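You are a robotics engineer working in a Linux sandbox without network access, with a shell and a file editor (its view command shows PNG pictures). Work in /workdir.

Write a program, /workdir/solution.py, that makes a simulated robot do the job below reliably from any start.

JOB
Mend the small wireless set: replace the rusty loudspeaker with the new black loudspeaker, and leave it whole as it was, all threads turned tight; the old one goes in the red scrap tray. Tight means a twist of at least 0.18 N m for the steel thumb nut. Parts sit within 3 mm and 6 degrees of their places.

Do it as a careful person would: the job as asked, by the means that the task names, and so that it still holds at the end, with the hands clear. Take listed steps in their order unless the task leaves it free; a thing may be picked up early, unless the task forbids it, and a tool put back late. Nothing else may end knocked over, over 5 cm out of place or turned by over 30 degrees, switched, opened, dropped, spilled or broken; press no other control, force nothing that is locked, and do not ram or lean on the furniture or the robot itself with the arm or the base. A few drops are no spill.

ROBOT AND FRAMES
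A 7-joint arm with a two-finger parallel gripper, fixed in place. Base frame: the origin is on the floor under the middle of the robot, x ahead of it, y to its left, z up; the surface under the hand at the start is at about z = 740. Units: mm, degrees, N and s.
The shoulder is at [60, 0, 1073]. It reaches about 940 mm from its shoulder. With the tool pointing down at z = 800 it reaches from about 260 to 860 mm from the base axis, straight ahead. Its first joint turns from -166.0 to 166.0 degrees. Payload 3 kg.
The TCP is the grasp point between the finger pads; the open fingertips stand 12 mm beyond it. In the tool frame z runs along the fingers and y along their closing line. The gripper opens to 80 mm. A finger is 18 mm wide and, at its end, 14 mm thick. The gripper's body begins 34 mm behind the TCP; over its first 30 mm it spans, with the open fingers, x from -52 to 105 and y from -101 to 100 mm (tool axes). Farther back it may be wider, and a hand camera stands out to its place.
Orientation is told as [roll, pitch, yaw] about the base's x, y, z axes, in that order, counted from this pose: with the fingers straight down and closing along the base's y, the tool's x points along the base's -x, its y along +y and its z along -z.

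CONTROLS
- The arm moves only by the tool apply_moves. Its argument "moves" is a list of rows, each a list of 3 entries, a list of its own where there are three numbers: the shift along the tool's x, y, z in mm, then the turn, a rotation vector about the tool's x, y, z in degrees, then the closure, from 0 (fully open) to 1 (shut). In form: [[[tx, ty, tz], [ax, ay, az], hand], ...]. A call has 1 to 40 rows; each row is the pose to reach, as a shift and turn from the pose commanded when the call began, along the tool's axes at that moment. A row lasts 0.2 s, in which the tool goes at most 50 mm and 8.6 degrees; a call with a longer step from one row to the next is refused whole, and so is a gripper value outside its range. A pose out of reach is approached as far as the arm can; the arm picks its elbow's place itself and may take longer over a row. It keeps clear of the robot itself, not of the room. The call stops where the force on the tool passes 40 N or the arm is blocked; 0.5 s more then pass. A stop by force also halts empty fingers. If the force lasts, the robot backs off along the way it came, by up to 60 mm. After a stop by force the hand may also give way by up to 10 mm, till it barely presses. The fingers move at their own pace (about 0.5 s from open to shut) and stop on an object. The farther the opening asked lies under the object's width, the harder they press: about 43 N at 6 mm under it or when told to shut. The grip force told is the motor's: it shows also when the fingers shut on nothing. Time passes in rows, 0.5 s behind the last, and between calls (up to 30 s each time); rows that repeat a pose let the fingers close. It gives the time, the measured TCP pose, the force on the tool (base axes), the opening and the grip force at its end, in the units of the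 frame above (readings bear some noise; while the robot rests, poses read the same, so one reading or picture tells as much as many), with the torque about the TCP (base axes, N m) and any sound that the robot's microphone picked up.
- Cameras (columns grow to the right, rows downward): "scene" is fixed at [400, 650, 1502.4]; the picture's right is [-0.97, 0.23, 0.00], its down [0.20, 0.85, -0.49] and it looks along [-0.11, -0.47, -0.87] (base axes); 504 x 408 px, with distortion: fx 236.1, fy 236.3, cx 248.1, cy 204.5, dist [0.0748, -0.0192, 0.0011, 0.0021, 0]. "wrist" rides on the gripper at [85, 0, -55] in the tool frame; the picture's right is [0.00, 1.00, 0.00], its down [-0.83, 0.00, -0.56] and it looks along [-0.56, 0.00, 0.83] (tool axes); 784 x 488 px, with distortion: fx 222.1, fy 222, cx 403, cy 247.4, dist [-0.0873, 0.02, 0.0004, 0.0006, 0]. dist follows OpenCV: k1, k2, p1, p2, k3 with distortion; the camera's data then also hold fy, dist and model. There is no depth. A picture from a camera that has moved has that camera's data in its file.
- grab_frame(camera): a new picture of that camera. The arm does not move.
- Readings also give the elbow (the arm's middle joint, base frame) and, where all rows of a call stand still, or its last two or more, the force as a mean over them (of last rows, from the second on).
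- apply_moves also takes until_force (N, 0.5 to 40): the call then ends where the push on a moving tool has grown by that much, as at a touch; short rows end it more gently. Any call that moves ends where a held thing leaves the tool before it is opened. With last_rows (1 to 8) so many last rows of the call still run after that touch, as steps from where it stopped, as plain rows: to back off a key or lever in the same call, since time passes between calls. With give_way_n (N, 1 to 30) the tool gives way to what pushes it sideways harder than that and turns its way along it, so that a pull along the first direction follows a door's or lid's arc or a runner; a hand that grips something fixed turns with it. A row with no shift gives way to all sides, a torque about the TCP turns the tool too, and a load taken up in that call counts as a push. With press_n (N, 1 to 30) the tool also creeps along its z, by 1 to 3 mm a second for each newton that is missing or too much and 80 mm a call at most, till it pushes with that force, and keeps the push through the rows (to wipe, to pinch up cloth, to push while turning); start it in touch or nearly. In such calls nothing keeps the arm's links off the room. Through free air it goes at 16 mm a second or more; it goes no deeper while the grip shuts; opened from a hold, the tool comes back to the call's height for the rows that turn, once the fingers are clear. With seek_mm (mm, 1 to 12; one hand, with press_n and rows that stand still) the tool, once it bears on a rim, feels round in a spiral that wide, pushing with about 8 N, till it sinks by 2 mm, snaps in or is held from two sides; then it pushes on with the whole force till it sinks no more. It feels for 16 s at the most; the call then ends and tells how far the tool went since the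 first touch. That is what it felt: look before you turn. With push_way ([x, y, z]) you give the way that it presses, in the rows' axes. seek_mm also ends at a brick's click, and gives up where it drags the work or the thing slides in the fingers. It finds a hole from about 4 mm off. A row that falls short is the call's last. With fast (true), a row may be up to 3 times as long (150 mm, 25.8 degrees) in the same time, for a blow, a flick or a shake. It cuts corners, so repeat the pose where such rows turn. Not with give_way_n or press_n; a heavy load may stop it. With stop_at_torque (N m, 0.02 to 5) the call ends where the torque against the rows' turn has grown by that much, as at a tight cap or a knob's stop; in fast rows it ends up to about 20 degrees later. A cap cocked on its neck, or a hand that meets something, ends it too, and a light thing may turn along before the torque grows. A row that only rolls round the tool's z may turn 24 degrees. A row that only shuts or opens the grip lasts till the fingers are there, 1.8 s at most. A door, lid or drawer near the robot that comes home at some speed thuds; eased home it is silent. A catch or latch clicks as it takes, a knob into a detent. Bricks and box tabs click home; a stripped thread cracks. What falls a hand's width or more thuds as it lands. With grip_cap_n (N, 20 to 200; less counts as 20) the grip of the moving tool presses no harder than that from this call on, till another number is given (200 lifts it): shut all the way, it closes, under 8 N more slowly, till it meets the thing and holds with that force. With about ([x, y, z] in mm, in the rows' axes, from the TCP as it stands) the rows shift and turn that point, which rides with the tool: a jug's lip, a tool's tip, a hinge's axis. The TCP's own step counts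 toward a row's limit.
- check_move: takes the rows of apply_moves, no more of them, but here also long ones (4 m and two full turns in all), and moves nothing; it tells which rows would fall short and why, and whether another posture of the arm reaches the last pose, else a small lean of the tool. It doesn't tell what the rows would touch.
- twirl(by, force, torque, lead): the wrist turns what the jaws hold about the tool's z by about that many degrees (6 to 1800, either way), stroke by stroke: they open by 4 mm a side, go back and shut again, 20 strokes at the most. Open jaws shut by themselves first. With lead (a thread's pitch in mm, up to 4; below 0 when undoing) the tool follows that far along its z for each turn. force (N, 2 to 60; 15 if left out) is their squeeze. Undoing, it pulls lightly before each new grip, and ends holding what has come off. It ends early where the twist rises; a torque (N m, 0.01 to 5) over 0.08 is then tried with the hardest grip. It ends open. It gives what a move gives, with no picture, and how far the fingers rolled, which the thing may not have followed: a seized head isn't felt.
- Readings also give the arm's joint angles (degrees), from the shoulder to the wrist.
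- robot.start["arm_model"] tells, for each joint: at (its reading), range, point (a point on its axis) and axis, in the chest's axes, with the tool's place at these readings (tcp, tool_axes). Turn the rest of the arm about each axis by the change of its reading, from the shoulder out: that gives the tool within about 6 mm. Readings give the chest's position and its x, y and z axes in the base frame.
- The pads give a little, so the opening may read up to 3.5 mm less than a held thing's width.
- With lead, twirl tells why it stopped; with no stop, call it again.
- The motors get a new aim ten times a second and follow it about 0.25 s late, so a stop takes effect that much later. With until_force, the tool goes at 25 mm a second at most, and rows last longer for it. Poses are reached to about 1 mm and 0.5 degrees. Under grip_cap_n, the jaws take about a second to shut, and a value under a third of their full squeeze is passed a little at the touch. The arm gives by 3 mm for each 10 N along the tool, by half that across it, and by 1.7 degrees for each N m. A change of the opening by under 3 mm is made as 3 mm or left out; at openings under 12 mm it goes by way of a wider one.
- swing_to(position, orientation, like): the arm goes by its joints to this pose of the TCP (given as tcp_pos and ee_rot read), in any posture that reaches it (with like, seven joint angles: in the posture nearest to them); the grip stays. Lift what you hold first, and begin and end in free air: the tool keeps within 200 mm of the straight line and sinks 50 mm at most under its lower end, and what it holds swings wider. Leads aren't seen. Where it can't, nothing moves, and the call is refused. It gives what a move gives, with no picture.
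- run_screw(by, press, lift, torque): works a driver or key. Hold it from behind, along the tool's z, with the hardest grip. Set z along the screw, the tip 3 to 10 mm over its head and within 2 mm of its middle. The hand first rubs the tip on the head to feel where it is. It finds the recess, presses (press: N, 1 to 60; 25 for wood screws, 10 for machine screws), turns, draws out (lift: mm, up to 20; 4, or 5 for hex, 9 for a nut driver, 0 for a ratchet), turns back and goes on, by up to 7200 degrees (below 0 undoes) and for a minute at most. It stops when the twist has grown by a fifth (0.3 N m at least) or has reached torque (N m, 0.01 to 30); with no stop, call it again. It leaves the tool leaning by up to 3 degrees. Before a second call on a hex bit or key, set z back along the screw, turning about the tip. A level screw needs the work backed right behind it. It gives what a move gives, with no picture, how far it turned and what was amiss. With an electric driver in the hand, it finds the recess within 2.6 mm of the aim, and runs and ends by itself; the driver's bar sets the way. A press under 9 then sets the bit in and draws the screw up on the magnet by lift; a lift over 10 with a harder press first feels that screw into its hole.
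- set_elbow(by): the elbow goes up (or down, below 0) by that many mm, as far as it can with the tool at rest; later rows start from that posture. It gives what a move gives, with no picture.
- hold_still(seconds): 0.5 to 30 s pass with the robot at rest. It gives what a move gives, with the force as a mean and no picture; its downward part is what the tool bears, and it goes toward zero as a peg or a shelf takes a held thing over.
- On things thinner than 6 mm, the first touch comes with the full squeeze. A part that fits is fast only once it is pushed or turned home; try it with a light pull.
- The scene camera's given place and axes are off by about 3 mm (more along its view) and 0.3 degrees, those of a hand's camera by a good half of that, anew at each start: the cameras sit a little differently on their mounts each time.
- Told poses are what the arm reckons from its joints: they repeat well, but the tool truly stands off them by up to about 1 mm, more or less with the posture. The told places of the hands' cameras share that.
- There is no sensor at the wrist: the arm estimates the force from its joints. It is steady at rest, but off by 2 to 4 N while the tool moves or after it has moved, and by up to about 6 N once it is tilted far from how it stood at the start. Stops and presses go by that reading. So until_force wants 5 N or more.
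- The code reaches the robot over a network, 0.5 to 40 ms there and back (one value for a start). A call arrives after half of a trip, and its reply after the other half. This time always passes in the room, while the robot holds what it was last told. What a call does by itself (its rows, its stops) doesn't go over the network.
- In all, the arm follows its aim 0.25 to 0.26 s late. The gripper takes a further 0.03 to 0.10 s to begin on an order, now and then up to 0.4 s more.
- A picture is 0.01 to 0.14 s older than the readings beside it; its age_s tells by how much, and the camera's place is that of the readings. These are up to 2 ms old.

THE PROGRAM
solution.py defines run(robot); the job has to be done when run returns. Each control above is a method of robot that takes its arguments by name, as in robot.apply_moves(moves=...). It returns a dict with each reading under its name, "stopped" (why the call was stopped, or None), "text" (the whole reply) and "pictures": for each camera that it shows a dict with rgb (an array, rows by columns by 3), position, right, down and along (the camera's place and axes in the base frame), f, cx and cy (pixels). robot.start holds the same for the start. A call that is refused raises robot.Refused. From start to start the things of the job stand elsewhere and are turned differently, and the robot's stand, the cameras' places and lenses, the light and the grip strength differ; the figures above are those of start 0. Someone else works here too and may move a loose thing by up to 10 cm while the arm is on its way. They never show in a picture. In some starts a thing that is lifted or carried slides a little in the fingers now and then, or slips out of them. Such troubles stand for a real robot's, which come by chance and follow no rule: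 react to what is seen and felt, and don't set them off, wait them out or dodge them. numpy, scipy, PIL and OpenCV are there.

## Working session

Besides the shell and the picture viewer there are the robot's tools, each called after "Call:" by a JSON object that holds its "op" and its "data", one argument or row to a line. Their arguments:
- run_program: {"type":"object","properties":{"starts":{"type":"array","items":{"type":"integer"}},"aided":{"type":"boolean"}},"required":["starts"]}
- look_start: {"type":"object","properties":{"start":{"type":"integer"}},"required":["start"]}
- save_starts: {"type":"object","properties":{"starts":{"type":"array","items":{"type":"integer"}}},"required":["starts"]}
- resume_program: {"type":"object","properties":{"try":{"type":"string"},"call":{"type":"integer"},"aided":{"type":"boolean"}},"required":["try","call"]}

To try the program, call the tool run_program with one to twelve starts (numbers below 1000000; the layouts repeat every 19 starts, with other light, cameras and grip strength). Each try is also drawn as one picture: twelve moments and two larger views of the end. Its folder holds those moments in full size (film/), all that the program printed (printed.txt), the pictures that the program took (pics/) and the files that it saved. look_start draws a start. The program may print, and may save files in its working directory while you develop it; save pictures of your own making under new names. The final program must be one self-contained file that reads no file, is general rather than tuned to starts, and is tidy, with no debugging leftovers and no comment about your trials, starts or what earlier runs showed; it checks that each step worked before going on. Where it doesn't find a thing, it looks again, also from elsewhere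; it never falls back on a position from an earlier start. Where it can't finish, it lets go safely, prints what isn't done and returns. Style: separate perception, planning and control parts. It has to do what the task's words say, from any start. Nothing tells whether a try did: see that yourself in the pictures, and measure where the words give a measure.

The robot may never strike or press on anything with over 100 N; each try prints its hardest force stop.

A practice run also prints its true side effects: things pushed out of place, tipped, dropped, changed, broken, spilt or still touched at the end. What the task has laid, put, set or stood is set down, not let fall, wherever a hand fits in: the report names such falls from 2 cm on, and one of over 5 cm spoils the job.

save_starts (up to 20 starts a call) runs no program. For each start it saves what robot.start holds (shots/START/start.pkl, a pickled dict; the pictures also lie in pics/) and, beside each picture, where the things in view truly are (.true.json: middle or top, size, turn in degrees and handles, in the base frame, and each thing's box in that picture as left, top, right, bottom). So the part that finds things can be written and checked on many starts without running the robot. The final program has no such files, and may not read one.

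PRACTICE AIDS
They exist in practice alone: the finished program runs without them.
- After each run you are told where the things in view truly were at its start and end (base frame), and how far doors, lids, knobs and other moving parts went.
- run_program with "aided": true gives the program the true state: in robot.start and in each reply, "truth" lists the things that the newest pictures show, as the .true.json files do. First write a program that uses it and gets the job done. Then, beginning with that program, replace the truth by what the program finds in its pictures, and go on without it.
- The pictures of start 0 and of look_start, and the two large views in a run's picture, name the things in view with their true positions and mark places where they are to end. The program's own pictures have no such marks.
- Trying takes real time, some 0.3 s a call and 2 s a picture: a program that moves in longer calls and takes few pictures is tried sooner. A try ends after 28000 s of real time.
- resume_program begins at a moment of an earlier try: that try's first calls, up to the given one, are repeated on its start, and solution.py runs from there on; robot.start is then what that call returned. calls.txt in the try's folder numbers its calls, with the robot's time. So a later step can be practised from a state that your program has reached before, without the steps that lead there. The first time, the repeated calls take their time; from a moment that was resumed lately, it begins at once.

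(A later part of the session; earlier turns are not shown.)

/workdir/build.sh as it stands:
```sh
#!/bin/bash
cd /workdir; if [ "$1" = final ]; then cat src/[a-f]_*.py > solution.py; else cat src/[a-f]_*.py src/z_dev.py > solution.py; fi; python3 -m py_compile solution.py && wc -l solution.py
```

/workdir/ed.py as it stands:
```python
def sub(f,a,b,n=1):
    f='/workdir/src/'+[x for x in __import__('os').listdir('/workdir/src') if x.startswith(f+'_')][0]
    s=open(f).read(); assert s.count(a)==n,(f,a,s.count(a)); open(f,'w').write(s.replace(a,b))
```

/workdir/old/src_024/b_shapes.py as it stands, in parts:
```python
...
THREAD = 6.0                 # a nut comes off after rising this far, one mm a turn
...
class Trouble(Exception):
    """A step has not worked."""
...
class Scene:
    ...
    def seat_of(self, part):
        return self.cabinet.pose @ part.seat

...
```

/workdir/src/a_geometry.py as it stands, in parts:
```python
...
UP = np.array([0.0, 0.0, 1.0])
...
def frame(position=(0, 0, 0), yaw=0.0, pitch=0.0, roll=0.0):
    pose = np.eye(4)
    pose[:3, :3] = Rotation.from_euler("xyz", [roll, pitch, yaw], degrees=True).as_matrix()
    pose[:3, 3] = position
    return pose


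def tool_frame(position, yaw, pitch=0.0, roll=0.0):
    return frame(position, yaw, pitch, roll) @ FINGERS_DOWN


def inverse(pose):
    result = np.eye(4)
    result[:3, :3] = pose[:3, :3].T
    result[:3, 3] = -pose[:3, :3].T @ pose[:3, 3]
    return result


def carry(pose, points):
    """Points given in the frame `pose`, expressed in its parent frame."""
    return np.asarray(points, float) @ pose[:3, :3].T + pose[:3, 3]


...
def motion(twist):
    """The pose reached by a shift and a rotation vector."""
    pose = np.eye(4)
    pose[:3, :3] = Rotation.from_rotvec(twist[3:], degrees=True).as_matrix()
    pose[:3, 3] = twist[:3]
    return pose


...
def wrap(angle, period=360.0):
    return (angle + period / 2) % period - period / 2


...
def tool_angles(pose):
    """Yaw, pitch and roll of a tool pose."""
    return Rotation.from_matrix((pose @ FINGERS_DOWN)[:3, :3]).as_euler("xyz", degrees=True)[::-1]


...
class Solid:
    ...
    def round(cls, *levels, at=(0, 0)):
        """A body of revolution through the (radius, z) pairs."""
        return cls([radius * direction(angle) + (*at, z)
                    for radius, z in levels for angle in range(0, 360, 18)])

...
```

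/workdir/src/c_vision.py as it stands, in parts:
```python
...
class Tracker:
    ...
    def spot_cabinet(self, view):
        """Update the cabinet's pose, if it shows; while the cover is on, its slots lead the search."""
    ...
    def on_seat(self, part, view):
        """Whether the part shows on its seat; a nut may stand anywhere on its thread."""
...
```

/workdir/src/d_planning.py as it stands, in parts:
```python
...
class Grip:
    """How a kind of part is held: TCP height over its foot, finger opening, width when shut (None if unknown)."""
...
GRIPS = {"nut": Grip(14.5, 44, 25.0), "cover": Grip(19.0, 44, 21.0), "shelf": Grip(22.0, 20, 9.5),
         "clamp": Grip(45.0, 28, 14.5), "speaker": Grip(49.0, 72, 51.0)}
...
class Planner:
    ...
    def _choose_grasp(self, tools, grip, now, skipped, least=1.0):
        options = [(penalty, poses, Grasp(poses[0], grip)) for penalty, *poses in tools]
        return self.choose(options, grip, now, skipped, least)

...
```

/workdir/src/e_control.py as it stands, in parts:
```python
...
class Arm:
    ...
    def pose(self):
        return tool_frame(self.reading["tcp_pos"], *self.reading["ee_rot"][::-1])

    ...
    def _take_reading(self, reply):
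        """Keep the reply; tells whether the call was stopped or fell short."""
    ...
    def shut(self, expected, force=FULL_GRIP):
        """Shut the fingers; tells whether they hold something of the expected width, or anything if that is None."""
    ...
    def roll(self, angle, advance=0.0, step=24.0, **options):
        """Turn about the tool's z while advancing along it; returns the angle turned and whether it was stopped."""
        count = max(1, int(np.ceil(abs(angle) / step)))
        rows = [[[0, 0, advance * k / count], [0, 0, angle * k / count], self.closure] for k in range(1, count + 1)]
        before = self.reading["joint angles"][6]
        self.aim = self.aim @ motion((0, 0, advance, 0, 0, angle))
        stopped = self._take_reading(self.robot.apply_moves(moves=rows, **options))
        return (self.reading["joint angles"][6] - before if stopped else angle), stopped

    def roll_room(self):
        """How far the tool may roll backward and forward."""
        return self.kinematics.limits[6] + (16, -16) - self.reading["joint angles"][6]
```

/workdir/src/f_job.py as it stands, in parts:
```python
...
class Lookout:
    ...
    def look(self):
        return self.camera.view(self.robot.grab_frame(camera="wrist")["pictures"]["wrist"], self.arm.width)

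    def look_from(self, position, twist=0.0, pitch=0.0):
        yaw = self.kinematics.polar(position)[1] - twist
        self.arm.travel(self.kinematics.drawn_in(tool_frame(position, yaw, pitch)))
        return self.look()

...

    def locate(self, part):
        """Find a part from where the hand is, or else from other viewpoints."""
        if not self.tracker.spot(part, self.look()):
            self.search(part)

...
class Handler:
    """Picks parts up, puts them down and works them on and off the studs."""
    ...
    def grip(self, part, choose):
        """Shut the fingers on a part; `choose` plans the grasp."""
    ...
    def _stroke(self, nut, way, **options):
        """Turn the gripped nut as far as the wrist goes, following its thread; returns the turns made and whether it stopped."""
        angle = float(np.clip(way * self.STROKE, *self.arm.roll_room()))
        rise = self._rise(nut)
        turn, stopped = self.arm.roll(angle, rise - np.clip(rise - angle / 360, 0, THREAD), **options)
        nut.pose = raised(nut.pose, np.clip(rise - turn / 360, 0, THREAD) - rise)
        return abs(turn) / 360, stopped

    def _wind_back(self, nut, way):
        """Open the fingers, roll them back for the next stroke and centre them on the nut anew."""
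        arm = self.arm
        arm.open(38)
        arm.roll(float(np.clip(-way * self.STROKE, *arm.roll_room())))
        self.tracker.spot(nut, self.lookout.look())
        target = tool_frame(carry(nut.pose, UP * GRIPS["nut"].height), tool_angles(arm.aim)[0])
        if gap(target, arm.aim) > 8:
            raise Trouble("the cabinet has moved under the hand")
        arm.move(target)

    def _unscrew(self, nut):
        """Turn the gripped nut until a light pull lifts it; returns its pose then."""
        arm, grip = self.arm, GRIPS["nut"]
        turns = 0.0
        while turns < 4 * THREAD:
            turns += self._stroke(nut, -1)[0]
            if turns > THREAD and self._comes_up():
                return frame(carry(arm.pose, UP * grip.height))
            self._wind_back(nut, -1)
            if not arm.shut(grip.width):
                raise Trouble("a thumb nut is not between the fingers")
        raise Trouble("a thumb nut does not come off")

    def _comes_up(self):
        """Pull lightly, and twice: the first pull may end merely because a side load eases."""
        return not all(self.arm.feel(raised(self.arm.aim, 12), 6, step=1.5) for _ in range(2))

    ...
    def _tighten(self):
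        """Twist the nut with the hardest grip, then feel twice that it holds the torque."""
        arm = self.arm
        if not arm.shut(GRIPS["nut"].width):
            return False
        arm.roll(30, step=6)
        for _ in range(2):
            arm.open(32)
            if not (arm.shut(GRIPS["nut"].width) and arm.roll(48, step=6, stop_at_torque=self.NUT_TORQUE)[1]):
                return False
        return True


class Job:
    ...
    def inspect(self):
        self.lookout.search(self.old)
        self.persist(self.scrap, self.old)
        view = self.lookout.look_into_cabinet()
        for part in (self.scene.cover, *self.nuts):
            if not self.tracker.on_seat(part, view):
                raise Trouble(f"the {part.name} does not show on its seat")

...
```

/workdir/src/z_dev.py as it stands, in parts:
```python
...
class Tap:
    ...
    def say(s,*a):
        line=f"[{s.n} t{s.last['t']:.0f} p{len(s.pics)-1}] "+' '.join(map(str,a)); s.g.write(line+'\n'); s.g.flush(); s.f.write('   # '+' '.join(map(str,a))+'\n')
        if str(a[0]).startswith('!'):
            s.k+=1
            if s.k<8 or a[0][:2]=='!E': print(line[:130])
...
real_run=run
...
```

```bash
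cd /workdir && sed -n 75,378p src/d_planning.py
```

```text
        for distance in range(0, 400, 10):
            joints = self._solve(shifted(tool, inward * distance), 0)
            if joints is not None and joints[3] > self.LEAST_BEND + 6:
                return shifted(tool, inward * distance)
        raise Trouble("a pose is out of reach")


class Grip:
    """How a kind of part is held: TCP height over its foot, finger opening, width when shut (None if unknown)."""

    def __init__(self, height, opening, width):
        self.height, self.opening, self.width = height, opening, width
        self.hand = hand_shape(opening, opening - (width or 16))


GRIPS = {"nut": Grip(14.5, 44, 25.0), "cover": Grip(19.0, 44, 21.0), "shelf": Grip(22.0, 20, 9.5),
         "clamp": Grip(45.0, 28, 14.5), "speaker": Grip(49.0, 72, 51.0)}
GRABS = {"nut": Grip(8.0, 44, None), "clamp": Grip(20.0, 74, None)}     # for a part that lies any way round
CLAMP_PITCH, CLAMP_ROLL, CLAMP_BITE = 24.0, 13.5, 10.5
SPEAKER_YAWS = (60, 120, 240, 300)                  # tool yaws at which the hand fits into the cabinet
BARRELS = {"nut": (6, 9, 15), "clamp": (20, 38, 48)}    # start, best place and end of what can be pinched, along the axis
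LANDINGS = {"nut": (0, 8, 16, 24, 48, 60, 90, 98, 106), "clamp": (0, 10, 20, 30)}   # tilts from which it settles well


def clamp_grip(pose, yaw, roll=0.0):
    """The tool pose that holds the top of a clamp's tube and leans away from the stud above it.

    Returns the pose and the middle of the gripped length.
    """
    pivot = carry(pose, (0, 0, 48 - CLAMP_BITE / 2))
    in_tool = np.array([2.5, 0, 12]) + tool_frame((0, 0, 0), 0, CLAMP_PITCH)[2, :3] * CLAMP_BITE / 2
    tool = tool_frame((0, 0, 0), yaw, CLAMP_PITCH, roll)
    return shifted(tool, pivot - carry(tool, in_tool)), pivot


def lowest(shape, pose):
    return float(carry(pose, shape.corners)[:, 2].min())


def headroom(tool, shape, pose):
    """How far the hand stays over the surface on which the shape rests at `pose`."""
    return min(lowest(hand_shape(44), tool), lowest(CAMERA, tool) - 2) - lowest(shape, pose)


def leant(in_hand, angle):
    """The attitude of a held part when the hand leans by the angle from where it holds the part upright."""
    return leaning(inverse(in_hand), angle) @ in_hand


class Grasp:
    """Where and how to shut the fingers on a part."""

    def __init__(self, tool, grip):
        self.tool, self.grip = tool, grip


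class Placing:
    """Where to put the held part down, and in which attitude it gets there."""

    def __init__(self, spot, attitude):
        self.spot, self.attitude = spot, attitude
        self.upright = tilt_of(attitude) < 1

    def tool(self, part):
        """The tool's pose when the part first touches."""
        pose = self.spot @ self.attitude
        return raised(pose, self.spot[2, 3] - lowest(part.shape, pose)) @ inverse(part.in_hand)


class Planner:
    """Chooses grasps and places.  Its methods return None where there is no way."""

    def __init__(self, scene, kinematics):
        self.scene, self.kinematics = scene, kinematics

    def clearance(self, tool, grip, *skipped):
        """The room between the hand and everything else but the table.

        Unknown things may well be flat, so they never leave less than the least room that a grasp needs.
        """
        def room(points):
            points = carry(inverse(tool), points)
            points = points[(np.abs(points[:, :2]).max(axis=1) < 140) & (np.abs(points[:, 2] + 130) < 175)]
            return min(shape.distance(points).min(initial=30.0) for shape in (grip.hand, CAMERA))

        rooms = [room(carry(pose, shape.cloud)) for shape, pose in self.scene.things(*skipped)
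                 if gap(pose, tool) < shape.extent + 150 + 250 * np.hypot(*tool[:2, 2])]
        return min([max(room(self.scene.bench.clutter), 1.5), *rooms])

    def choose(self, options, grip, now, skipped=(), least=1.0, strain=100.0):
        """The best choice among (penalty, tool poses, choice) options with the `least` room and no more `strain`."""
        kinematics = self.kinematics
        best, cheapest = None, np.inf
        for penalty, tools, choice in sorted(options, key=lambda option: option[0]):
            if penalty >= cheapest:
                break
            twists = np.array([kinematics.twist(tool) for tool in (now, *tools)])
            cost = penalty + 0.1 * np.maximum(np.abs(twists[1:] + 45) - 110, 0).sum() + 0.02 * np.abs(np.diff(twists)).sum()
            if cost >= cheapest:
                continue
            room = min(self.clearance(tool, grip, *skipped) for tool in tools)
            cost += 20 - min(room, 20)
            if room >= least and cost < cheapest:
                worst = max(kinematics.strain(raised(tool, lift)) for tool in tools for lift in (0, 90))
                if worst <= strain and cost + worst < cheapest:
                    best, cheapest = choice, cost + worst
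        return best

    def _choose_grasp(self, tools, grip, now, skipped, least=1.0):
        options = [(penalty, poses, Grasp(poses[0], grip)) for penalty, *poses in tools]
        return self.choose(options, grip, now, skipped, least)

    # ---- grasps: each helper gives (penalty, tool pose) pairs ---------------

    def _from_above(self, part):
        """The usual ways to hold a part."""
        if part.kind == "clamp":
            return [(0, clamp_grip(part.pose, yaw)[0]) for yaw in self._yaws()]
        if part.kind == "shelf":
            turns = [(0, 0), (0, 180)]
        elif part.kind == "cover":
            turns = [(0.5 * abs(off), side + off) for side in (90, 270) for off in (0, -20, 20, -45, 45)]
        else:
            turns = [(0, yaw - yaw_of(part.pose)) for yaw in self._yaws()]
        return [(penalty, part.pose @ tool_frame(UP * GRIPS[part.kind].height, turn)) for penalty, turn in turns]

    def _yaws(self):
        return yaw_of(self.scene.cabinet.pose) + np.arange(0, 360, 15)

    def _into_cabinet(self, speaker_pose):
        position = carry(speaker_pose, UP * GRIPS["speaker"].height)
        return [(0, tool_frame(position, yaw_of(self.scene.cabinet.pose) + turn, 2.0)) for turn in SPEAKER_YAWS]

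    def _pinches(self, part):
        """Holds across a small part's axis; best are those that let it be set down most nearly upright."""
        start, best, end = BARRELS[part.kind]
        barrel = np.arange(start + 0.25, end, 0.5)[:, None] * UP
        way, lying = heading(part.pose[:3, 2]), 10 < tilt_of(part.pose) < 170
        yaws, turns = ((way, way + 180), (0,)) if lying else (self._yaws()[:1], range(0, 360, 30))
        for yaw, pitch, across, along in product(yaws, range(-32, 57, 4), (-5, -2.5, 0, 2.5, 5), (1, 4, 6, 8, 9.5)):
            tool = tool_frame(carry(part.pose, UP * best), yaw, pitch) @ frame((-across, 0, -along))
            in_hand = inverse(tool) @ part.pose
            bite = 0.5 * np.all(np.abs(carry(in_hand, barrel)[:, ::2] - (0, 3)) < 9, axis=1).sum()
            if bite >= 4.5 and headroom(tool, part.shape, part.pose) > 1.0:
                attitude = self._righted(part.shape, in_hand, 2.0)
                if attitude is not None:
                    penalty = tilt_of(attitude) + 3 * max(12 - bite, 0) + abs(across)
                    penalty += (0.05 if part.toppled else 0.4) * abs(pitch)
                    for turn in turns:
                        yield penalty, moved(tool, (0, 0, 0, 0, 0, turn), frame(part.pose[:3, 3]))

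    def _grabs(self, part):
        """Holds by which a small part that lies awkwardly can be taken to a better place."""
        middle = carry(part.pose, UP * GRABS[part.kind].height)
        for yaw, pitch, offset in product(self._yaws(), range(-24, 49, 8), (0, -5, 5)):
            tool = tool_frame(middle + offset * direction(yaw), yaw, pitch) @ frame((0, 0, -4))
            lift = max(2 - headroom(tool, part.shape, part.pose), 0)
            if lift < 8:
                yield 0.3 * abs(pitch) + abs(offset) + lift, raised(tool, lift)

    @staticmethod
    def _righted(shape, in_hand, room):
        """The most nearly upright attitude in which the hand can set a part down without touching the bench."""
        axis = in_hand[:3, 2]
        side = 1 if axis[0] > 0 else -1         # the way the hand is pitched when the part is upright
        for tilt in LANDINGS.get(shape.name, (0,)):
            for attitude in (leant(in_hand, -side * tilt), leant(in_hand, side * tilt)):
                tool = attitude @ inverse(in_hand)
                if tool[2, 2] < -0.4 and headroom(tool, shape, attitude) > room:
                    return attitude
        return None

    def grasp_on_seat(self, part, now):
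        """The grasp for a part that sits in the cabinet."""
        scene = self.scene
        if part.kind == "nut":
            position = carry(part.pose, UP * GRIPS["nut"].height)
            tools = [(0, tool_frame(position, self.kinematics.polar(position)[1] + 45))]
        elif part.kind == "clamp":
            outward = yaw_of(scene.cabinet.pose) + (0 if part.seat[0, 3] > 0 else 180)
            tools = [(2 * abs(swing - 125), clamp_grip(part.pose, outward - side * swing, side * CLAMP_ROLL)[0],
                      clamp_grip(raised(part.pose, 20), outward - side * swing)[0])
                     for side in (-1, 1) for swing in (125, 121, 129)]
        elif part.kind == "speaker":
            tools = self._into_cabinet(part.pose)
        else:
            tools = self._from_above(part)
        stack = [other for other in scene.parts if other.seated] + [scene.cabinet]
        return self._choose_grasp(tools, GRIPS[part.kind], now, stack)

    def any_grasp(self, part, now):
        """A grasp by which to carry a part off, however it lies."""
        if part.seated:
            return self.grasp_on_seat(part, now)
        grip = GRIPS[part.kind]
        grasp = None if part.toppled else self._choose_grasp(self._from_above(part), grip, now, [part])
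        if part.kind in GRABS:
            grasp = (grasp or self._choose_grasp(self._pinches(part), grip, now, [part], 0.5)
                     or self._choose_grasp(self._grabs(part), GRABS[part.kind], now, [part], 0.5))
        return grasp

    def grasp_for_fitting(self, part, now):
        """A grasp on a part on the bench that also suits its seat."""
        if part.toppled or self.scene.over_cabinet(part.pose):
            return None
        grip, seat = GRIPS[part.kind], self.scene.seat_of(part)
        if part.kind in GRABS:
            return self._choose_grasp(self._from_above(part), grip, now, [part])
        to_seat = seat @ inverse(part.pose)
        if part.kind == "speaker":
            tools = [(penalty, inverse(to_seat) @ tool) for penalty, tool in self._into_cabinet(seat)]
        else:
            tools = self._from_above(part)
        tools = [(penalty, tool, to_seat @ tool) for penalty, tool in tools if self.clearance(tool, grip, part) > 1]
        return self._choose_grasp(tools, grip, now, [part], least=-2.0)

    # ---- places -------------------------------------------------------------

    def way_to_seat(self, part, now):
        """By how much the held part is to be turned on its seat, and how near to the seat the hand can bring it."""
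        seat = self.scene.seat_of(part)
        small = part.kind in GRABS
        for height in range(0, 40 if small else 10, 2):
            options = [(0, [raised(turned(seat, turn), height) @ inverse(part.in_hand)], (turn, height))
                       for turn in (range(0, 360, 5) if small else (0,))]
            choice = self.choose(options, part.grip, now, least=1.0 if small else -2.0)
            if choice:
                return choice
        return None

    def place_in_tray(self, part, now):
        """Where the tray is far off, the hand leans outward to reach it."""
        tray = self.scene.tray.pose
        outward = self.kinematics.polar(tray[:3, 3])[1]
        held_yaw = tool_angles(inverse(part.in_hand))[0]
        ways = [(turn, 0, shift) for turn in range(0, 360, 15) for shift in (0, 8)]
        ways += [way for lean in range(6, 37, 3) for way in ((0, -lean, 8), (180, lean, 8))]
        options = []
        for turn, lean, shift in ways:
            spot = frame(tray[:3, 3] + UP * TRAY_FLOOR - direction(outward) * shift, outward + turn - held_yaw)
            placing = Placing(spot, leant(part.in_hand, lean))
            options.append((abs(lean) + 0.3 * shift, [spot @ placing.attitude @ inverse(part.in_hand)], placing))
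        return self.choose(options, part.grip, now)

    def parking_place(self, part, now, avoid=()):
        """A place on bare bench for the held part that leaves room for the larger parts still to come.

        A part that cannot be set upright yet is left with the hand turned sideways,
        where the wrist is freest to pitch for the next try.
        """
        scene, bench = self.scene, self.scene.bench
        attitude = self._righted(part.shape, part.in_hand, 0.5) if part.grip.width else None
        if attitude is None:
            attitude = shifted(part.pose, -part.pose[:3, 3])
        free = bench.bare.copy()
        for shape, pose in [*scene.things(), *avoid]:
            free &= ~bench.footprint(shape, pose, 15)
        if scene.cover.seated:
            for shape in (COVER, SHELF):
                if shape.extent > part.shape.extent:
                    for pose in self._spots(shape, free)[:1]:
                        free &= ~bench.footprint(shape, pose, 10)
        spots = self._spots(part.shape, free, part.seat if part.kind == "clamp" else None, tilt_of(attitude) > 1)
        for (least, strain), spot in product(((12.0, 2.0), (4.0, 100.0)), spots):
            options = []
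            for turn in range(0, 360, 180 if part.shape.symmetry else 15):
                placing = Placing(turned(spot, turn), attitude)
                tool = placing.tool(part)
                options.append((0 if placing.upright else 0.2 * abs(self.kinematics.twist(tool) + 90), [tool], placing))
            placing = self.choose(options, part.grip, now, least=least, strain=strain)
            if placing:
                return placing
        return None

    def _spots(self, shape, free, seat=None, roomy=False):
        """Poses within the free cells, the best first; the way from the seat is not to lead far over the cabinet."""
        bench = self.scene.bench

        def distances(cells):
            return cv2.distanceTransform(cells.astype(np.uint8), cv2.DIST_L2, 5) * bench.CELL

        radius = np.linalg.norm((bench.points - self.kinematics.foot)[..., :2], axis=-1)
        to_cabinet = distances(~bench.footprint(CABINET, self.scene.cabinet.pose))
        small = shape.extent < 100
        cost = (0.1 if small else -0.01) * to_cabinet + 0.5 * np.maximum(130 - to_cabinet, 0)
        cost += 0.25 * small * np.maximum(165 - to_cabinet, 0)
        cost += 0.2 * np.maximum(np.abs(radius - 585) - 65, 0) + 60 * cv2.blur(bench.mat.astype(np.float32), (21, 21))
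        if seat is not None:
            ways = unit(carry(inverse(self.scene.cabinet.pose @ seat), bench.points)[..., :2])
            cost += 0.5 * (((115, 80) - np.sign(ways) * seat[:2, 3]) / (np.abs(ways) + 1e-6)).min(axis=-1)
        room, wanted = distances(free), 110 if roomy else 45 if small else 25
        middle, size = len(bench.AXIS) // 2, int(shape.extent / bench.CELL) + 2
        window = slice(middle - size, middle + size + 1)
        spots = []
        for yaw in bench.facing + np.arange(0, 180, 15 if shape.symmetry else 180):
            margin = cv2.erode(room, bench.footprint(shape, frame(yaw=yaw))[window, window].astype(np.uint8))
            total = np.where((margin > 8) & (radius > 330) & (radius < 740),
                             cost + 1.5 * np.maximum(wanted - margin, 0), np.inf)[::2, ::2]
            for index in np.argsort(total, axis=None)[:1200:6]:
                if np.isfinite(total.flat[index]):
                    spots.append((total.flat[index], *bench.points[::2, ::2].reshape(-1, 3)[index], yaw))
        return [frame(spot[1:4], spot[4]) for spot in sorted(spots)[:300]]
```

```bash
cd /workdir && grep -n "^def gap" -A4 src/a_geometry.py; n=$(grep -n "^class Part" src/c_vision.py | cut -d: -f1); sed -n "$n,\$p" src/c_vision.py; cat ed.py
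```

```text
112:def gap(first, second):
113-    """Horizontal distance between two poses."""
114-    return float(np.linalg.norm(first[:2, 3] - second[:2, 3]))
115-
116-
def sub(f,a,b,n=1):
    f='/workdir/src/'+[x for x in __import__('os').listdir('/workdir/src') if x.startswith(f+'_')][0]
    s=open(f).read(); assert s.count(a)==n,(f,a,s.count(a)); open(f,'w').write(s.replace(a,b))sed: -e expression #1, char 1: unknown command: ','
```

```bash
cd /workdir && grep -n "^class " src/*.py; n=$(grep -n "^class BenchMap" src/c_vision.py | cut -d: -f1); sed -n "$n,\$p" src/c_vision.py
```

```text
src/a_geometry.py:125:class Solid:
src/b_shapes.py:13:class Shape:
src/b_shapes.py:249:class Trouble(Exception):
src/b_shapes.py:253:class Dropped(Trouble):
src/b_shapes.py:257:class Part:
src/b_shapes.py:273:class Scene:
src/c_vision.py:5:class Lens:
src/c_vision.py:41:class View:
src/c_vision.py:90:class Trace:
src/c_vision.py:170:class Palette:
src/c_vision.py:202:class Sighting:
src/c_vision.py:213:class Finder:
src/c_vision.py:313:class WristCamera:
src/c_vision.py:361:class BenchMap:
src/c_vision.py:417:class Tracker:
src/d_planning.py:5:class Kinematics:
src/d_planning.py:82:class Grip:
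src/d_planning.py:124:class Grasp:
src/d_planning.py:131:class Placing:
src/d_planning.py:144:class Planner:
src/e_control.py:27:class Arm:
src/f_job.py:5:class Lookout:
src/f_job.py:112:class Handler:
src/f_job.py:408:class Job:
src/z_dev.py:7:class Tap:
class BenchMap:
    """Where the bench is bare, and where unknown things stand on it."""

    CELL = 5.0
    AXIS = np.arange(-1000, 1000, CELL)

    def __init__(self, views, palette, known):
        self.points = np.stack(np.broadcast_arrays(*np.meshgrid(self.AXIS, self.AXIS), TABLE), axis=-1)
        seen, plain, tan = (np.zeros(self.points.shape[:2]) for _ in range(3))
        for view in views:
            near = view.shows(self.points) & (np.linalg.norm(self.points - view.eye, axis=-1) < 800)
            near[near] = view.sees(self.points[near], known, grow=10)
            colours = cv2.GaussianBlur(view.sample(view.project(self.points)), (0, 0), 0.7)
            bench = palette.likeness("bench", colours)
            seen += near
            tan += near * (bench > 0.5)
            plain += near * (bench + palette.likeness("green", colours) > 0.5)
        footprints = np.zeros(seen.shape, bool)
        for shape, pose in known:
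            footprints |= self.footprint(shape, pose, 14)
        on_top = self._behind_front_edge(np.where(seen > 0, 2 * plain / np.maximum(seen, 1) - 1, 0))
        kernel = np.ones((2, 2), np.uint8)
        taken = (seen > 0) & (plain <= 0.5 * seen) & ~footprints
        taken = cv2.morphologyEx(taken.astype(np.uint8), cv2.MORPH_OPEN, kernel) > 0
        cluttered = taken & (cv2.erode(on_top.astype(np.uint8), np.ones((7, 7))) > 0)
        aloof = cv2.distanceTransform((~cluttered).astype(np.uint8), cv2.DIST_L2, 5) * self.CELL > 27
        self.bare = on_top & ~taken & aloof & (footprints | (seen > 0))
        self.mat = self.bare & (tan <= 0.5 * seen) & ~footprints
        self.clutter = np.vstack([self.points[cluttered][::2] + UP * height for height in (15, 45, 75, 105)])

    def _behind_front_edge(self, plainness):
        """The side of the straight line, next to the robot, where floor gives way to bench."""
        near = (plainness != 0) & (np.linalg.norm(self.points[..., :2], axis=-1) < 800)
        points, marks = self.points[near], plainness[near]
        edges = np.arange(100, 700, self.CELL)
        best = (-np.inf, 0, 0)
        for angle in np.arange(-90, 90, 0.5):
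            sums = np.histogram(points @ direction(angle), bins=edges, weights=marks)[0]
            steps = np.convolve(sums, [1] * 6 + [-1] * 6, "same")
            best = max(best, (steps.max(), angle, edges[steps.argmax()]))
        _, self.facing, self.front = best
        return self.points @ direction(self.facing) > self.front + self.CELL

    def holds(self, pose):
        """Whether the pose is over the bench."""
        return pose[:3, 3] @ direction(self.facing) > self.front - 10

    def footprint(self, shape, pose, margin=0.0):
        mask = np.zeros(self.points.shape[:2], np.uint8)
        corners = (carry(pose, shape.corners)[:, :2] - self.AXIS[0]) / self.CELL
        hull = cv2.convexHull(np.round(corners).astype(np.int32))
        cv2.fillConvexPoly(mask, hull, 1)
        cv2.polylines(mask, [hull], True, 1, max(1, round(2 * margin / self.CELL)))
        return mask > 0


class Tracker:
    """Brings the scene up to date from views."""

    SURE, LIKELY = 0.62, 0.45       # ratings at which a sighting is taken at once, or for want of a better one
    LEGIBLE = 0.8

    def __init__(self, scene):
        self.scene = scene
        self.palette = None

    def finder(self, views, part):
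        scene = self.scene
        held = scene.held
        if held not in (None, part):
            for view in views:
                view.blockers[1:] = [(held.shape, view.tool @ held.in_hand)]
        if part is scene.cabinet:
            return Finder(views, CLOSED_CABINET if scene.cover.seated else CABINET)
        return Finder(views, part.shape, self.palette, scene.things(part))

    def learn_colours(self, views):
        """Take the bench's colour from round the cabinet."""
        scene = self.scene
        border = carry(scene.cabinet.pose, [point for radius in (170, 190, 210) for point in around(radius, 0, 60)])
        self.palette = Palette(np.vstack([view.sample(view.project(border)[None])[0][view.sees(border, scene.things())]
                                          for view in views]))

    def spot_cabinet(self, view):
        """Update the cabinet's pose, if it shows; while the cover is on, its slots lead the search."""
        scene = self.scene
        known, rim = scene.cabinet.pose, self.finder([view], scene.cabinet)

        def search(radius, turn):
            if not scene.cover.seated:
                return rim.search(known, radius, turn)
            covers = self.finder([view], scene.cover).search(scene.seat_of(scene.cover), radius, turn)
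            rims = [rim.refine(cover.pose @ inverse(scene.cover.seat), (1, 1, 0, 0, 0, 0.5), reaches=(3, 2, 1.5))
                    for cover in covers]
            return [Sighting(edge.pose, (cover.rating + edge.rating) / 2) for cover, edge in zip(covers, rims)]

        def merit(sighting):
            return sighting.rating - 0.08 * (gap(sighting.pose, known) > 4)

        best = max(search(25, 3), key=merit)
        if merit(best) < 0.72:
            best = max([best] + search(140, 45), key=merit)
        if merit(best) >= self.SURE:
            scene.place_cabinet(best.pose)
        return merit(best) >= self.SURE

    def follow_cabinet(self, view):
        """Follow the small shifts that the cabinet makes when it is worked on."""
        cabinet = self.scene.cabinet
        sighting = self.finder([view], cabinet).refine(cabinet.pose, (0.5, 0.5, 0, 0, 0, 0.2), reaches=(4, 2.5, 1.5))
        if sighting.rating >= self.LIKELY:
            self.scene.place_cabinet(sighting.pose)

    def on_seat(self, part, view):
        """Whether the part shows on its seat; a nut may stand anywhere on its thread."""
        seat, finder = self.scene.seat_of(part), self.finder([view], part)
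        if part.kind == "nut":
            sighting = best_of(finder.refine(raised(seat, rise), (0.7, 0.7, 3, 0, 0, 0)) for rise in (0, 3, THREAD))
        else:
            rock = 0 if part.kind == "clamp" else 1.5
            lift, turn = (0, 0) if part.kind == "speaker" else (1.5, 1 if part.shape.symmetry else 0)
            sighting = finder.refine(seat, (1.5, 1.5, lift, rock, rock, turn))
        offset = twist_of(inverse(seat) @ sighting.pose)
        travel = THREAD if part.kind == "nut" else 0.0
        rocks = 5.5 if part.kind == "shelf" else 2.5
        if (sighting.rating < (self.SURE if part.astray else self.LIKELY) or np.hypot(*offset[:2]) > 2.7
                or not -2.5 < offset[2] < travel + 2.5 or np.linalg.norm(offset[3:]) > rocks):
            return False
        part.pose, part.seated, part.astray = sighting.pose, True, False
        return True

    def spot(self, part, view, radius=130):
        """Update a part's pose, if it shows in the view."""
        if part.seated:
            cabinet_shows = self.spot_cabinet(view)
            found = self.on_seat(part, view) or cabinet_shows
        else:
            found = part.astray and self._may_be_seated(part) and self.on_seat(part, view)
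            found = found or self._spot_loose(part, view, radius)
        if found and part.kind == "speaker":
            part.pose = self._by_label(part.pose, view)
        return found

    def _may_be_seated(self, part):
        return part.seat is not None and gap(part.pose, self.scene.seat_of(part)) < 200

    def _spot_loose(self, part, view, radius):
        finder = self.finder([view], part)
        lying = part.shape.symmetry or part.toppled
        best = best_of(sighting for sighting in finder.search(part.pose, 20, 10 if lying else 0)
                       if self._plausible(part, sighting.pose))
        if best.rating < self.SURE:
            shaded = Finder([view], part.shape, None, finder.others).refine(part.pose)     # colours fail in shadow
            best = best_of([best, shaded]) if gap(shaded.pose, part.pose) < 4 else best
        if part.astray or best.rating < self.SURE:
            best = best_of([best, *self._search_round(part, finder, radius)])
        if best.rating >= self.LIKELY:
            part.pose = best.pose
        return best.rating >= self.LIKELY

    def _search_round(self, part, finder, radius):
        """Sightings of a part in all the ways it can lie near where it was last known to be."""
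        shape = part.shape
        floors = [0.0]
        if part.astray and gap(part.pose, self.scene.cabinet.pose) < radius + 150:
            floors += {"nut": [SEATS["nut"]], "clamp": [SEATS["speaker"]], "speaker": [SEATS["speaker"] + 3],
                       "shelf": [SEATS["shelf"] + 10, STUD_TOP], "cover": [RIM_TOP, STUD_TOP]}[part.kind]
        for floor in floors:
            for tilt in shape.tilts:
                guess = frame((*part.pose[:2, 3], TABLE + floor), yaw_of(part.pose)) @ shape.resting(tilt)
                found = finder.search(guess, radius, 180 if tilt % 180 else shape.symmetry / 2)
                if part.astray and len(shape.tilts) == 1:
                    loose = best_of(finder.askew(sighting.pose) for sighting in found[:3])
                    found.append(Sighting(loose.pose, loose.rating - 0.08))
                yield from (sighting for sighting in found if self._plausible(part, sighting.pose))

    def _plausible(self, part, pose):
        """A part lies on the bench or the cabinet, and not inside something else."""
        scene = self.scene
        low = carry(pose, part.shape.corners)[:, 2].min() - TABLE
        if low < -4 or not scene.bench.holds(pose) or scene.over_cabinet(pose) != (low > 7):
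            return False
        return not any(other.shape is part.shape and np.linalg.norm(pose[:3, 3] - other.pose[:3, 3]) < 18
                       for other in scene.parts if other is not part)

    def _by_label(self, pose, view):
        sighting = read_label(view, pose)
        return sighting.pose if sighting.rating > self.LEGIBLE else pose

    def measure_held(self, view):
        """Update where the held part sits between the fingers; tells whether it has stayed as it was."""
        part = self.scene.held
        before = part.in_hand
        finder = Finder([view], part.shape, others=[(CABINET, self.scene.cabinet.pose)])
        pose = view.tool @ part.in_hand
        pads = frame(carry(view.tool, (0, 0, 6)), tool_angles(view.tool)[0])
        turn = {"cover": 8, "shelf": 0.5}.get(part.kind, 0)
        best = finder.refine(pose, (2, 0.5, 0.4, 0.3, 0.7, turn), pads)
        if best.rating < 0.75:
            starts = [moved(pose, (0, 0, -slide, 0, tip, 0), pads) for slide in (0, 4, 8) for tip in (0, -8, 8)]
            starts += [shifted(pose, pads[:3, 0] * slide) for slide in (-6, 6)]
            if part.kind == "cover":
                starts += [turned(raised(pose, -slide), angle) for slide in (0, 5) for angle in (-8, -4, 4, 8)]
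            loose = best_of(finder.refine(start, (4, 0.5, 4, 0.5, 5, turn), pads, (9, 6, 4, 2.5, 1.5, 1.5))
                            for start in starts)
            if loose.rating > best.rating + 0.06:
                best = loose
        if best.rating >= 0.35:
            pose = self._by_label(best.pose, view) if part.kind == "speaker" else best.pose
            part.in_hand = inverse(view.tool) @ pose
        return bool(np.abs(twist_of(inverse(before) @ part.in_hand)).max() < 4)
```

```bash
cd /workdir && python3 - <<'EOF'
from ed import sub
sub('d','''GRABS = {''','''TWIST = Grip(22.0, 44, 25.0)                        # for a nut under load: the fingertips stay clear of the cover
GRABS = {''')
sub('d','''        scene = self.scene
        if part.kind == "nut":
            position = carry(part.pose, UP * GRIPS["nut"].height)
''','''        scene, grip = self.scene, TWIST if part.kind == "nut" else GRIPS[part.kind]
        if part.kind == "nut":
            position = carry(part.pose, UP * grip.height)
''')
sub('d','''        return self._choose_grasp(tools, GRIPS[part.kind], now, stack)''','''        return self._choose_grasp(tools, grip, now, stack)''')
sub('e','''        count = max(1, int(np.ceil(abs(angle) / step)))
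        rows = [[[0, 0, advance * k / count], [0, 0, angle * k / count], self.closure] for k in range(1, count + 1)]
        before = self.reading["joint angles"][6]
        self.aim = self.aim @ motion((0, 0, advance, 0, 0, angle))
        stopped = self._take_reading(self.robot.apply_moves(moves=rows, **options))
        return (self.reading["joint angles"][6] - before if stopped else angle), stopped
''','''        count = max(1, int(np.ceil(abs(angle) / step)))
        before = self.reading["joint angles"][6]
        for done in range(0, count, 40):
            shares = [k / count for k in range(1, min(count - done, 40) + 1)]
            rows = [[[0, 0, advance * share], [0, 0, angle * share], self.closure] for share in shares]
            self.aim = self.aim @ motion((0, 0, advance * shares[-1], 0, 0, angle * shares[-1]))
            if self._take_reading(self.robot.apply_moves(moves=rows, **options)):
                return self.reading["joint angles"][6] - before, True
        return angle, False
''')
sub('f','''        target = tool_frame(carry(nut.pose, UP * GRIPS["nut"].height), tool_angles(arm.aim)[0])''','''        target = tool_frame(carry(nut.pose, UP * nut.grip.height), tool_angles(arm.aim)[0])''')
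sub('f','''        arm, grip = self.arm, GRIPS["nut"]
        turns = 0.0
        while turns < 4 * THREAD:
            turns += self._stroke(nut, -1)[0]
            if turns > THREAD and self._comes_up():
                return frame(carry(arm.pose, UP * grip.height))
            self._wind_back(nut, -1)
            if not arm.shut(grip.width):
                raise Trouble("a thumb nut is not between the fingers")
        raise Trouble("a thumb nut does not come off")
''','''        turns = self._loosen(nut)
        nut.grip = GRIPS["nut"]
        while turns < 2 * THREAD:
            self._grip_anew(nut)
            turns += self._stroke(nut, -1)[0]
            if turns > THREAD and self._comes_up():
                return frame(carry(self.arm.pose, UP * nut.grip.height))
        raise Trouble("a thumb nut does not come off")

    def _loosen(self, nut):
        """Twist the gripped nut until it turns lightly; returns the turns made.

        A nut that binds harder than the pads can twist still gives way slowly under a lasting twist.
        """
        turns = self._stroke(nut, -1)[0]
        for _ in range(15):
            self._grip_anew(nut)
            turned, binds = self._stroke(nut, -1, stop_at_torque=self.NUT_TORQUE)
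            if not binds:
                return turns + turned
            turns = 0.0
            self._stroke(nut, -1, step=1)
        raise Trouble("a thumb nut does not come loose")

    def _grip_anew(self, nut):
        self._wind_back(nut, -1)
        if not self.arm.shut(nut.grip.width):
            raise Trouble("a thumb nut is not between the fingers")
''')
sub('f','''        arm, grip = self.arm, GRIPS["nut"]
        self.grip(nut, self.planner.grasp_on_seat)''','''        arm, grip = self.arm, TWIST
        self.grip(nut, self.planner.grasp_on_seat)''')
sub('f','''arm.shut(GRIPS["nut"].width)''','''arm.shut(TWIST.width)''',2)
sub('f','''    def locate(self, part):''','''    def sees_on_seat(self, part):
        """Whether the part shows on its seat from one of several near viewpoints."""
        for height, twist in ((90, 45), (130, -45), (180, 120)):
            view = self.look_from(carry(self.scene.seat_of(part), UP * height), twist, 15)
            self.tracker.spot_cabinet(view)
            if self.tracker.on_seat(part, view):
                return True
        return False

    def locate(self, part):''')
sub('f','''            if not self.tracker.on_seat(part, view):
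                raise Trouble(f"the {part.name} does not show on its seat")''','''            if not (self.tracker.on_seat(part, view) or self.lookout.sees_on_seat(part)):
                raise Trouble(f"the {part.name} does not show on its seat")''')
EOF
sed -n 245,312p src/b_shapes.py; grep -n "THREAD" src/b_shapes.py
```

```text
# =============================================================================
# The scene: what is where
# =============================================================================

class Trouble(Exception):
    """A step has not worked."""


class Dropped(Trouble):
    """The held part has left the fingers."""


class Part:
    """A loose thing.  `seat` is its proper pose in the cabinet's frame."""

    def __init__(self, name, shape, pose, seat=None):
        self.name, self.shape, self.pose, self.seat = name, shape, pose, seat
        self.kind = shape.name
        self.seated = seat is not None
        self.astray = False       # it was let go or has fallen, and may lie in any way
        self.in_hand = None       # its pose in the tool frame while it is held
        self.grip = None          # how it was last taken

    @property
    def toppled(self):
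        return len(self.shape.tilts) > 1 and tilt_of(self.pose) > 20


class Scene:
    def __init__(self):
        self.parts = []
        self.cabinet = self.cover = self.tray = self.bench = None

    @property
    def held(self):
        return next((part for part in self.parts if part.in_hand is not None), None)

    def add(self, name, shape, pose):
        self.parts.append(Part(name, shape, pose))
        return self.parts[-1]

    def add_seated(self, name, shape, along=0.0):
        seat = frame((along, 0, SEATS[shape.name]))
        self.parts.append(Part(name, shape, self.cabinet.pose @ seat, seat))
        return self.parts[-1]

    def seat_of(self, part):
        return self.cabinet.pose @ part.seat

    def place_cabinet(self, pose):
        """Set the cabinet's pose; what sits in it goes along."""
        self.cabinet.pose = frame((*pose[:2, 3], TABLE), yaw_of(pose))
        for part in self.parts:
            if part.seated:
                part.pose = self.seat_of(part)

    def over_cabinet(self, pose):
        return bool(np.all(np.abs(carry(inverse(self.cabinet.pose), pose[:3, 3])[:2]) < (124, 89)))

    def in_tray(self, speaker):
        offset = carry(inverse(self.tray.pose), speaker.pose[:3, 3])
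        return np.abs(offset[:2]).max() < 19 and offset[2] < TRAY_FLOOR + 5 and tilt_of(speaker.pose) < 6

    def things(self, *skipped):
        """(shape, pose) of all that lies about."""
        return [(part.shape, part.pose) for part in self.parts if part not in skipped and part.in_hand is None]


7:THREAD = 6.0                 # a nut comes off after rising this far, one mm a turn
```

```bash
cd /workdir && cat test.sh && cat > tests/chaos.py <<'EOF'

def main(job,tap):
    rng=np.random.default_rng(); raw=tap.r; RATE=1/330; JAM=0.3; left=[4]
    class Chaos:
        start=raw.start; Refused=raw.Refused
        def __getattr__(s,n): return getattr(raw,n)
        def apply_moves(s,moves,**k):
            j=tap.job; p=j.scene.held
            if p is not None and j.arm.holding and moves[0][2]==1.0 and left[0] and rng.random()<len(moves)*RATE:
                i=int(rng.integers(len(moves))); c=max(0,1-(j.arm.width+9)/80); left[0]-=1
                m=[r if n<i else [r[0],r[1],c] for n,r in enumerate(moves[:i+3])]
                rep=raw.apply_moves(moves=m,**k)
                rep=raw.apply_moves(moves=[[[0,0,0],[0,0,0],1.0]]); rep['stopped']='the held thing left the tool'
                tap.say('!CHAOS',p.name,np.round(carry(inverse(j.scene.cabinet.pose),np.array(rep['tcp_pos']))),'w',rep['grip_width'])
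                return rep
            return raw.apply_moves(moves=moves,**k)
    tap.r=Chaos()
    f=Handler._loosen; want=[rng.random()<JAM]
    def loosen(h,nut):
        arm=h.arm
        if want[0]:
            want[0]=False
            for k in range(10):
                for j in range(2):
                    arm.reading=tap.apply_moves(moves=[[[0,0,a/360],[0,0,a],1.0] for _ in range(6) for a in (-10,-33,-33,-10,13,13)]+[[[0,0,0],[0,0,0],1.0]])
                arm.aim=arm.pose; h.lookout.look(); T=[t for t in tap.truth if 'thumb nut' in t['name'] and 'goal' not in t['name']]; C=[t for t in tap.truth if 'radio cabinet' in t['name']]
                s=int(wrap(min(T,key=lambda t:np.linalg.norm(nut.pose[:2,3]-t['centre'][:2]))['yaw']-C[0]['yaw']))
                if abs(s)>40: break
            tap.say('!JAM',s)
        return f(h,nut)
    Handler._loosen=loosen
    real_run(tap)
EOF
./test.sh chaos
```

```text
#!/bin/bash
cd /workdir; ./build.sh; cat tests/$1.py >> solution.py; python3 -m py_compile solution.py
2269 solution.py
```

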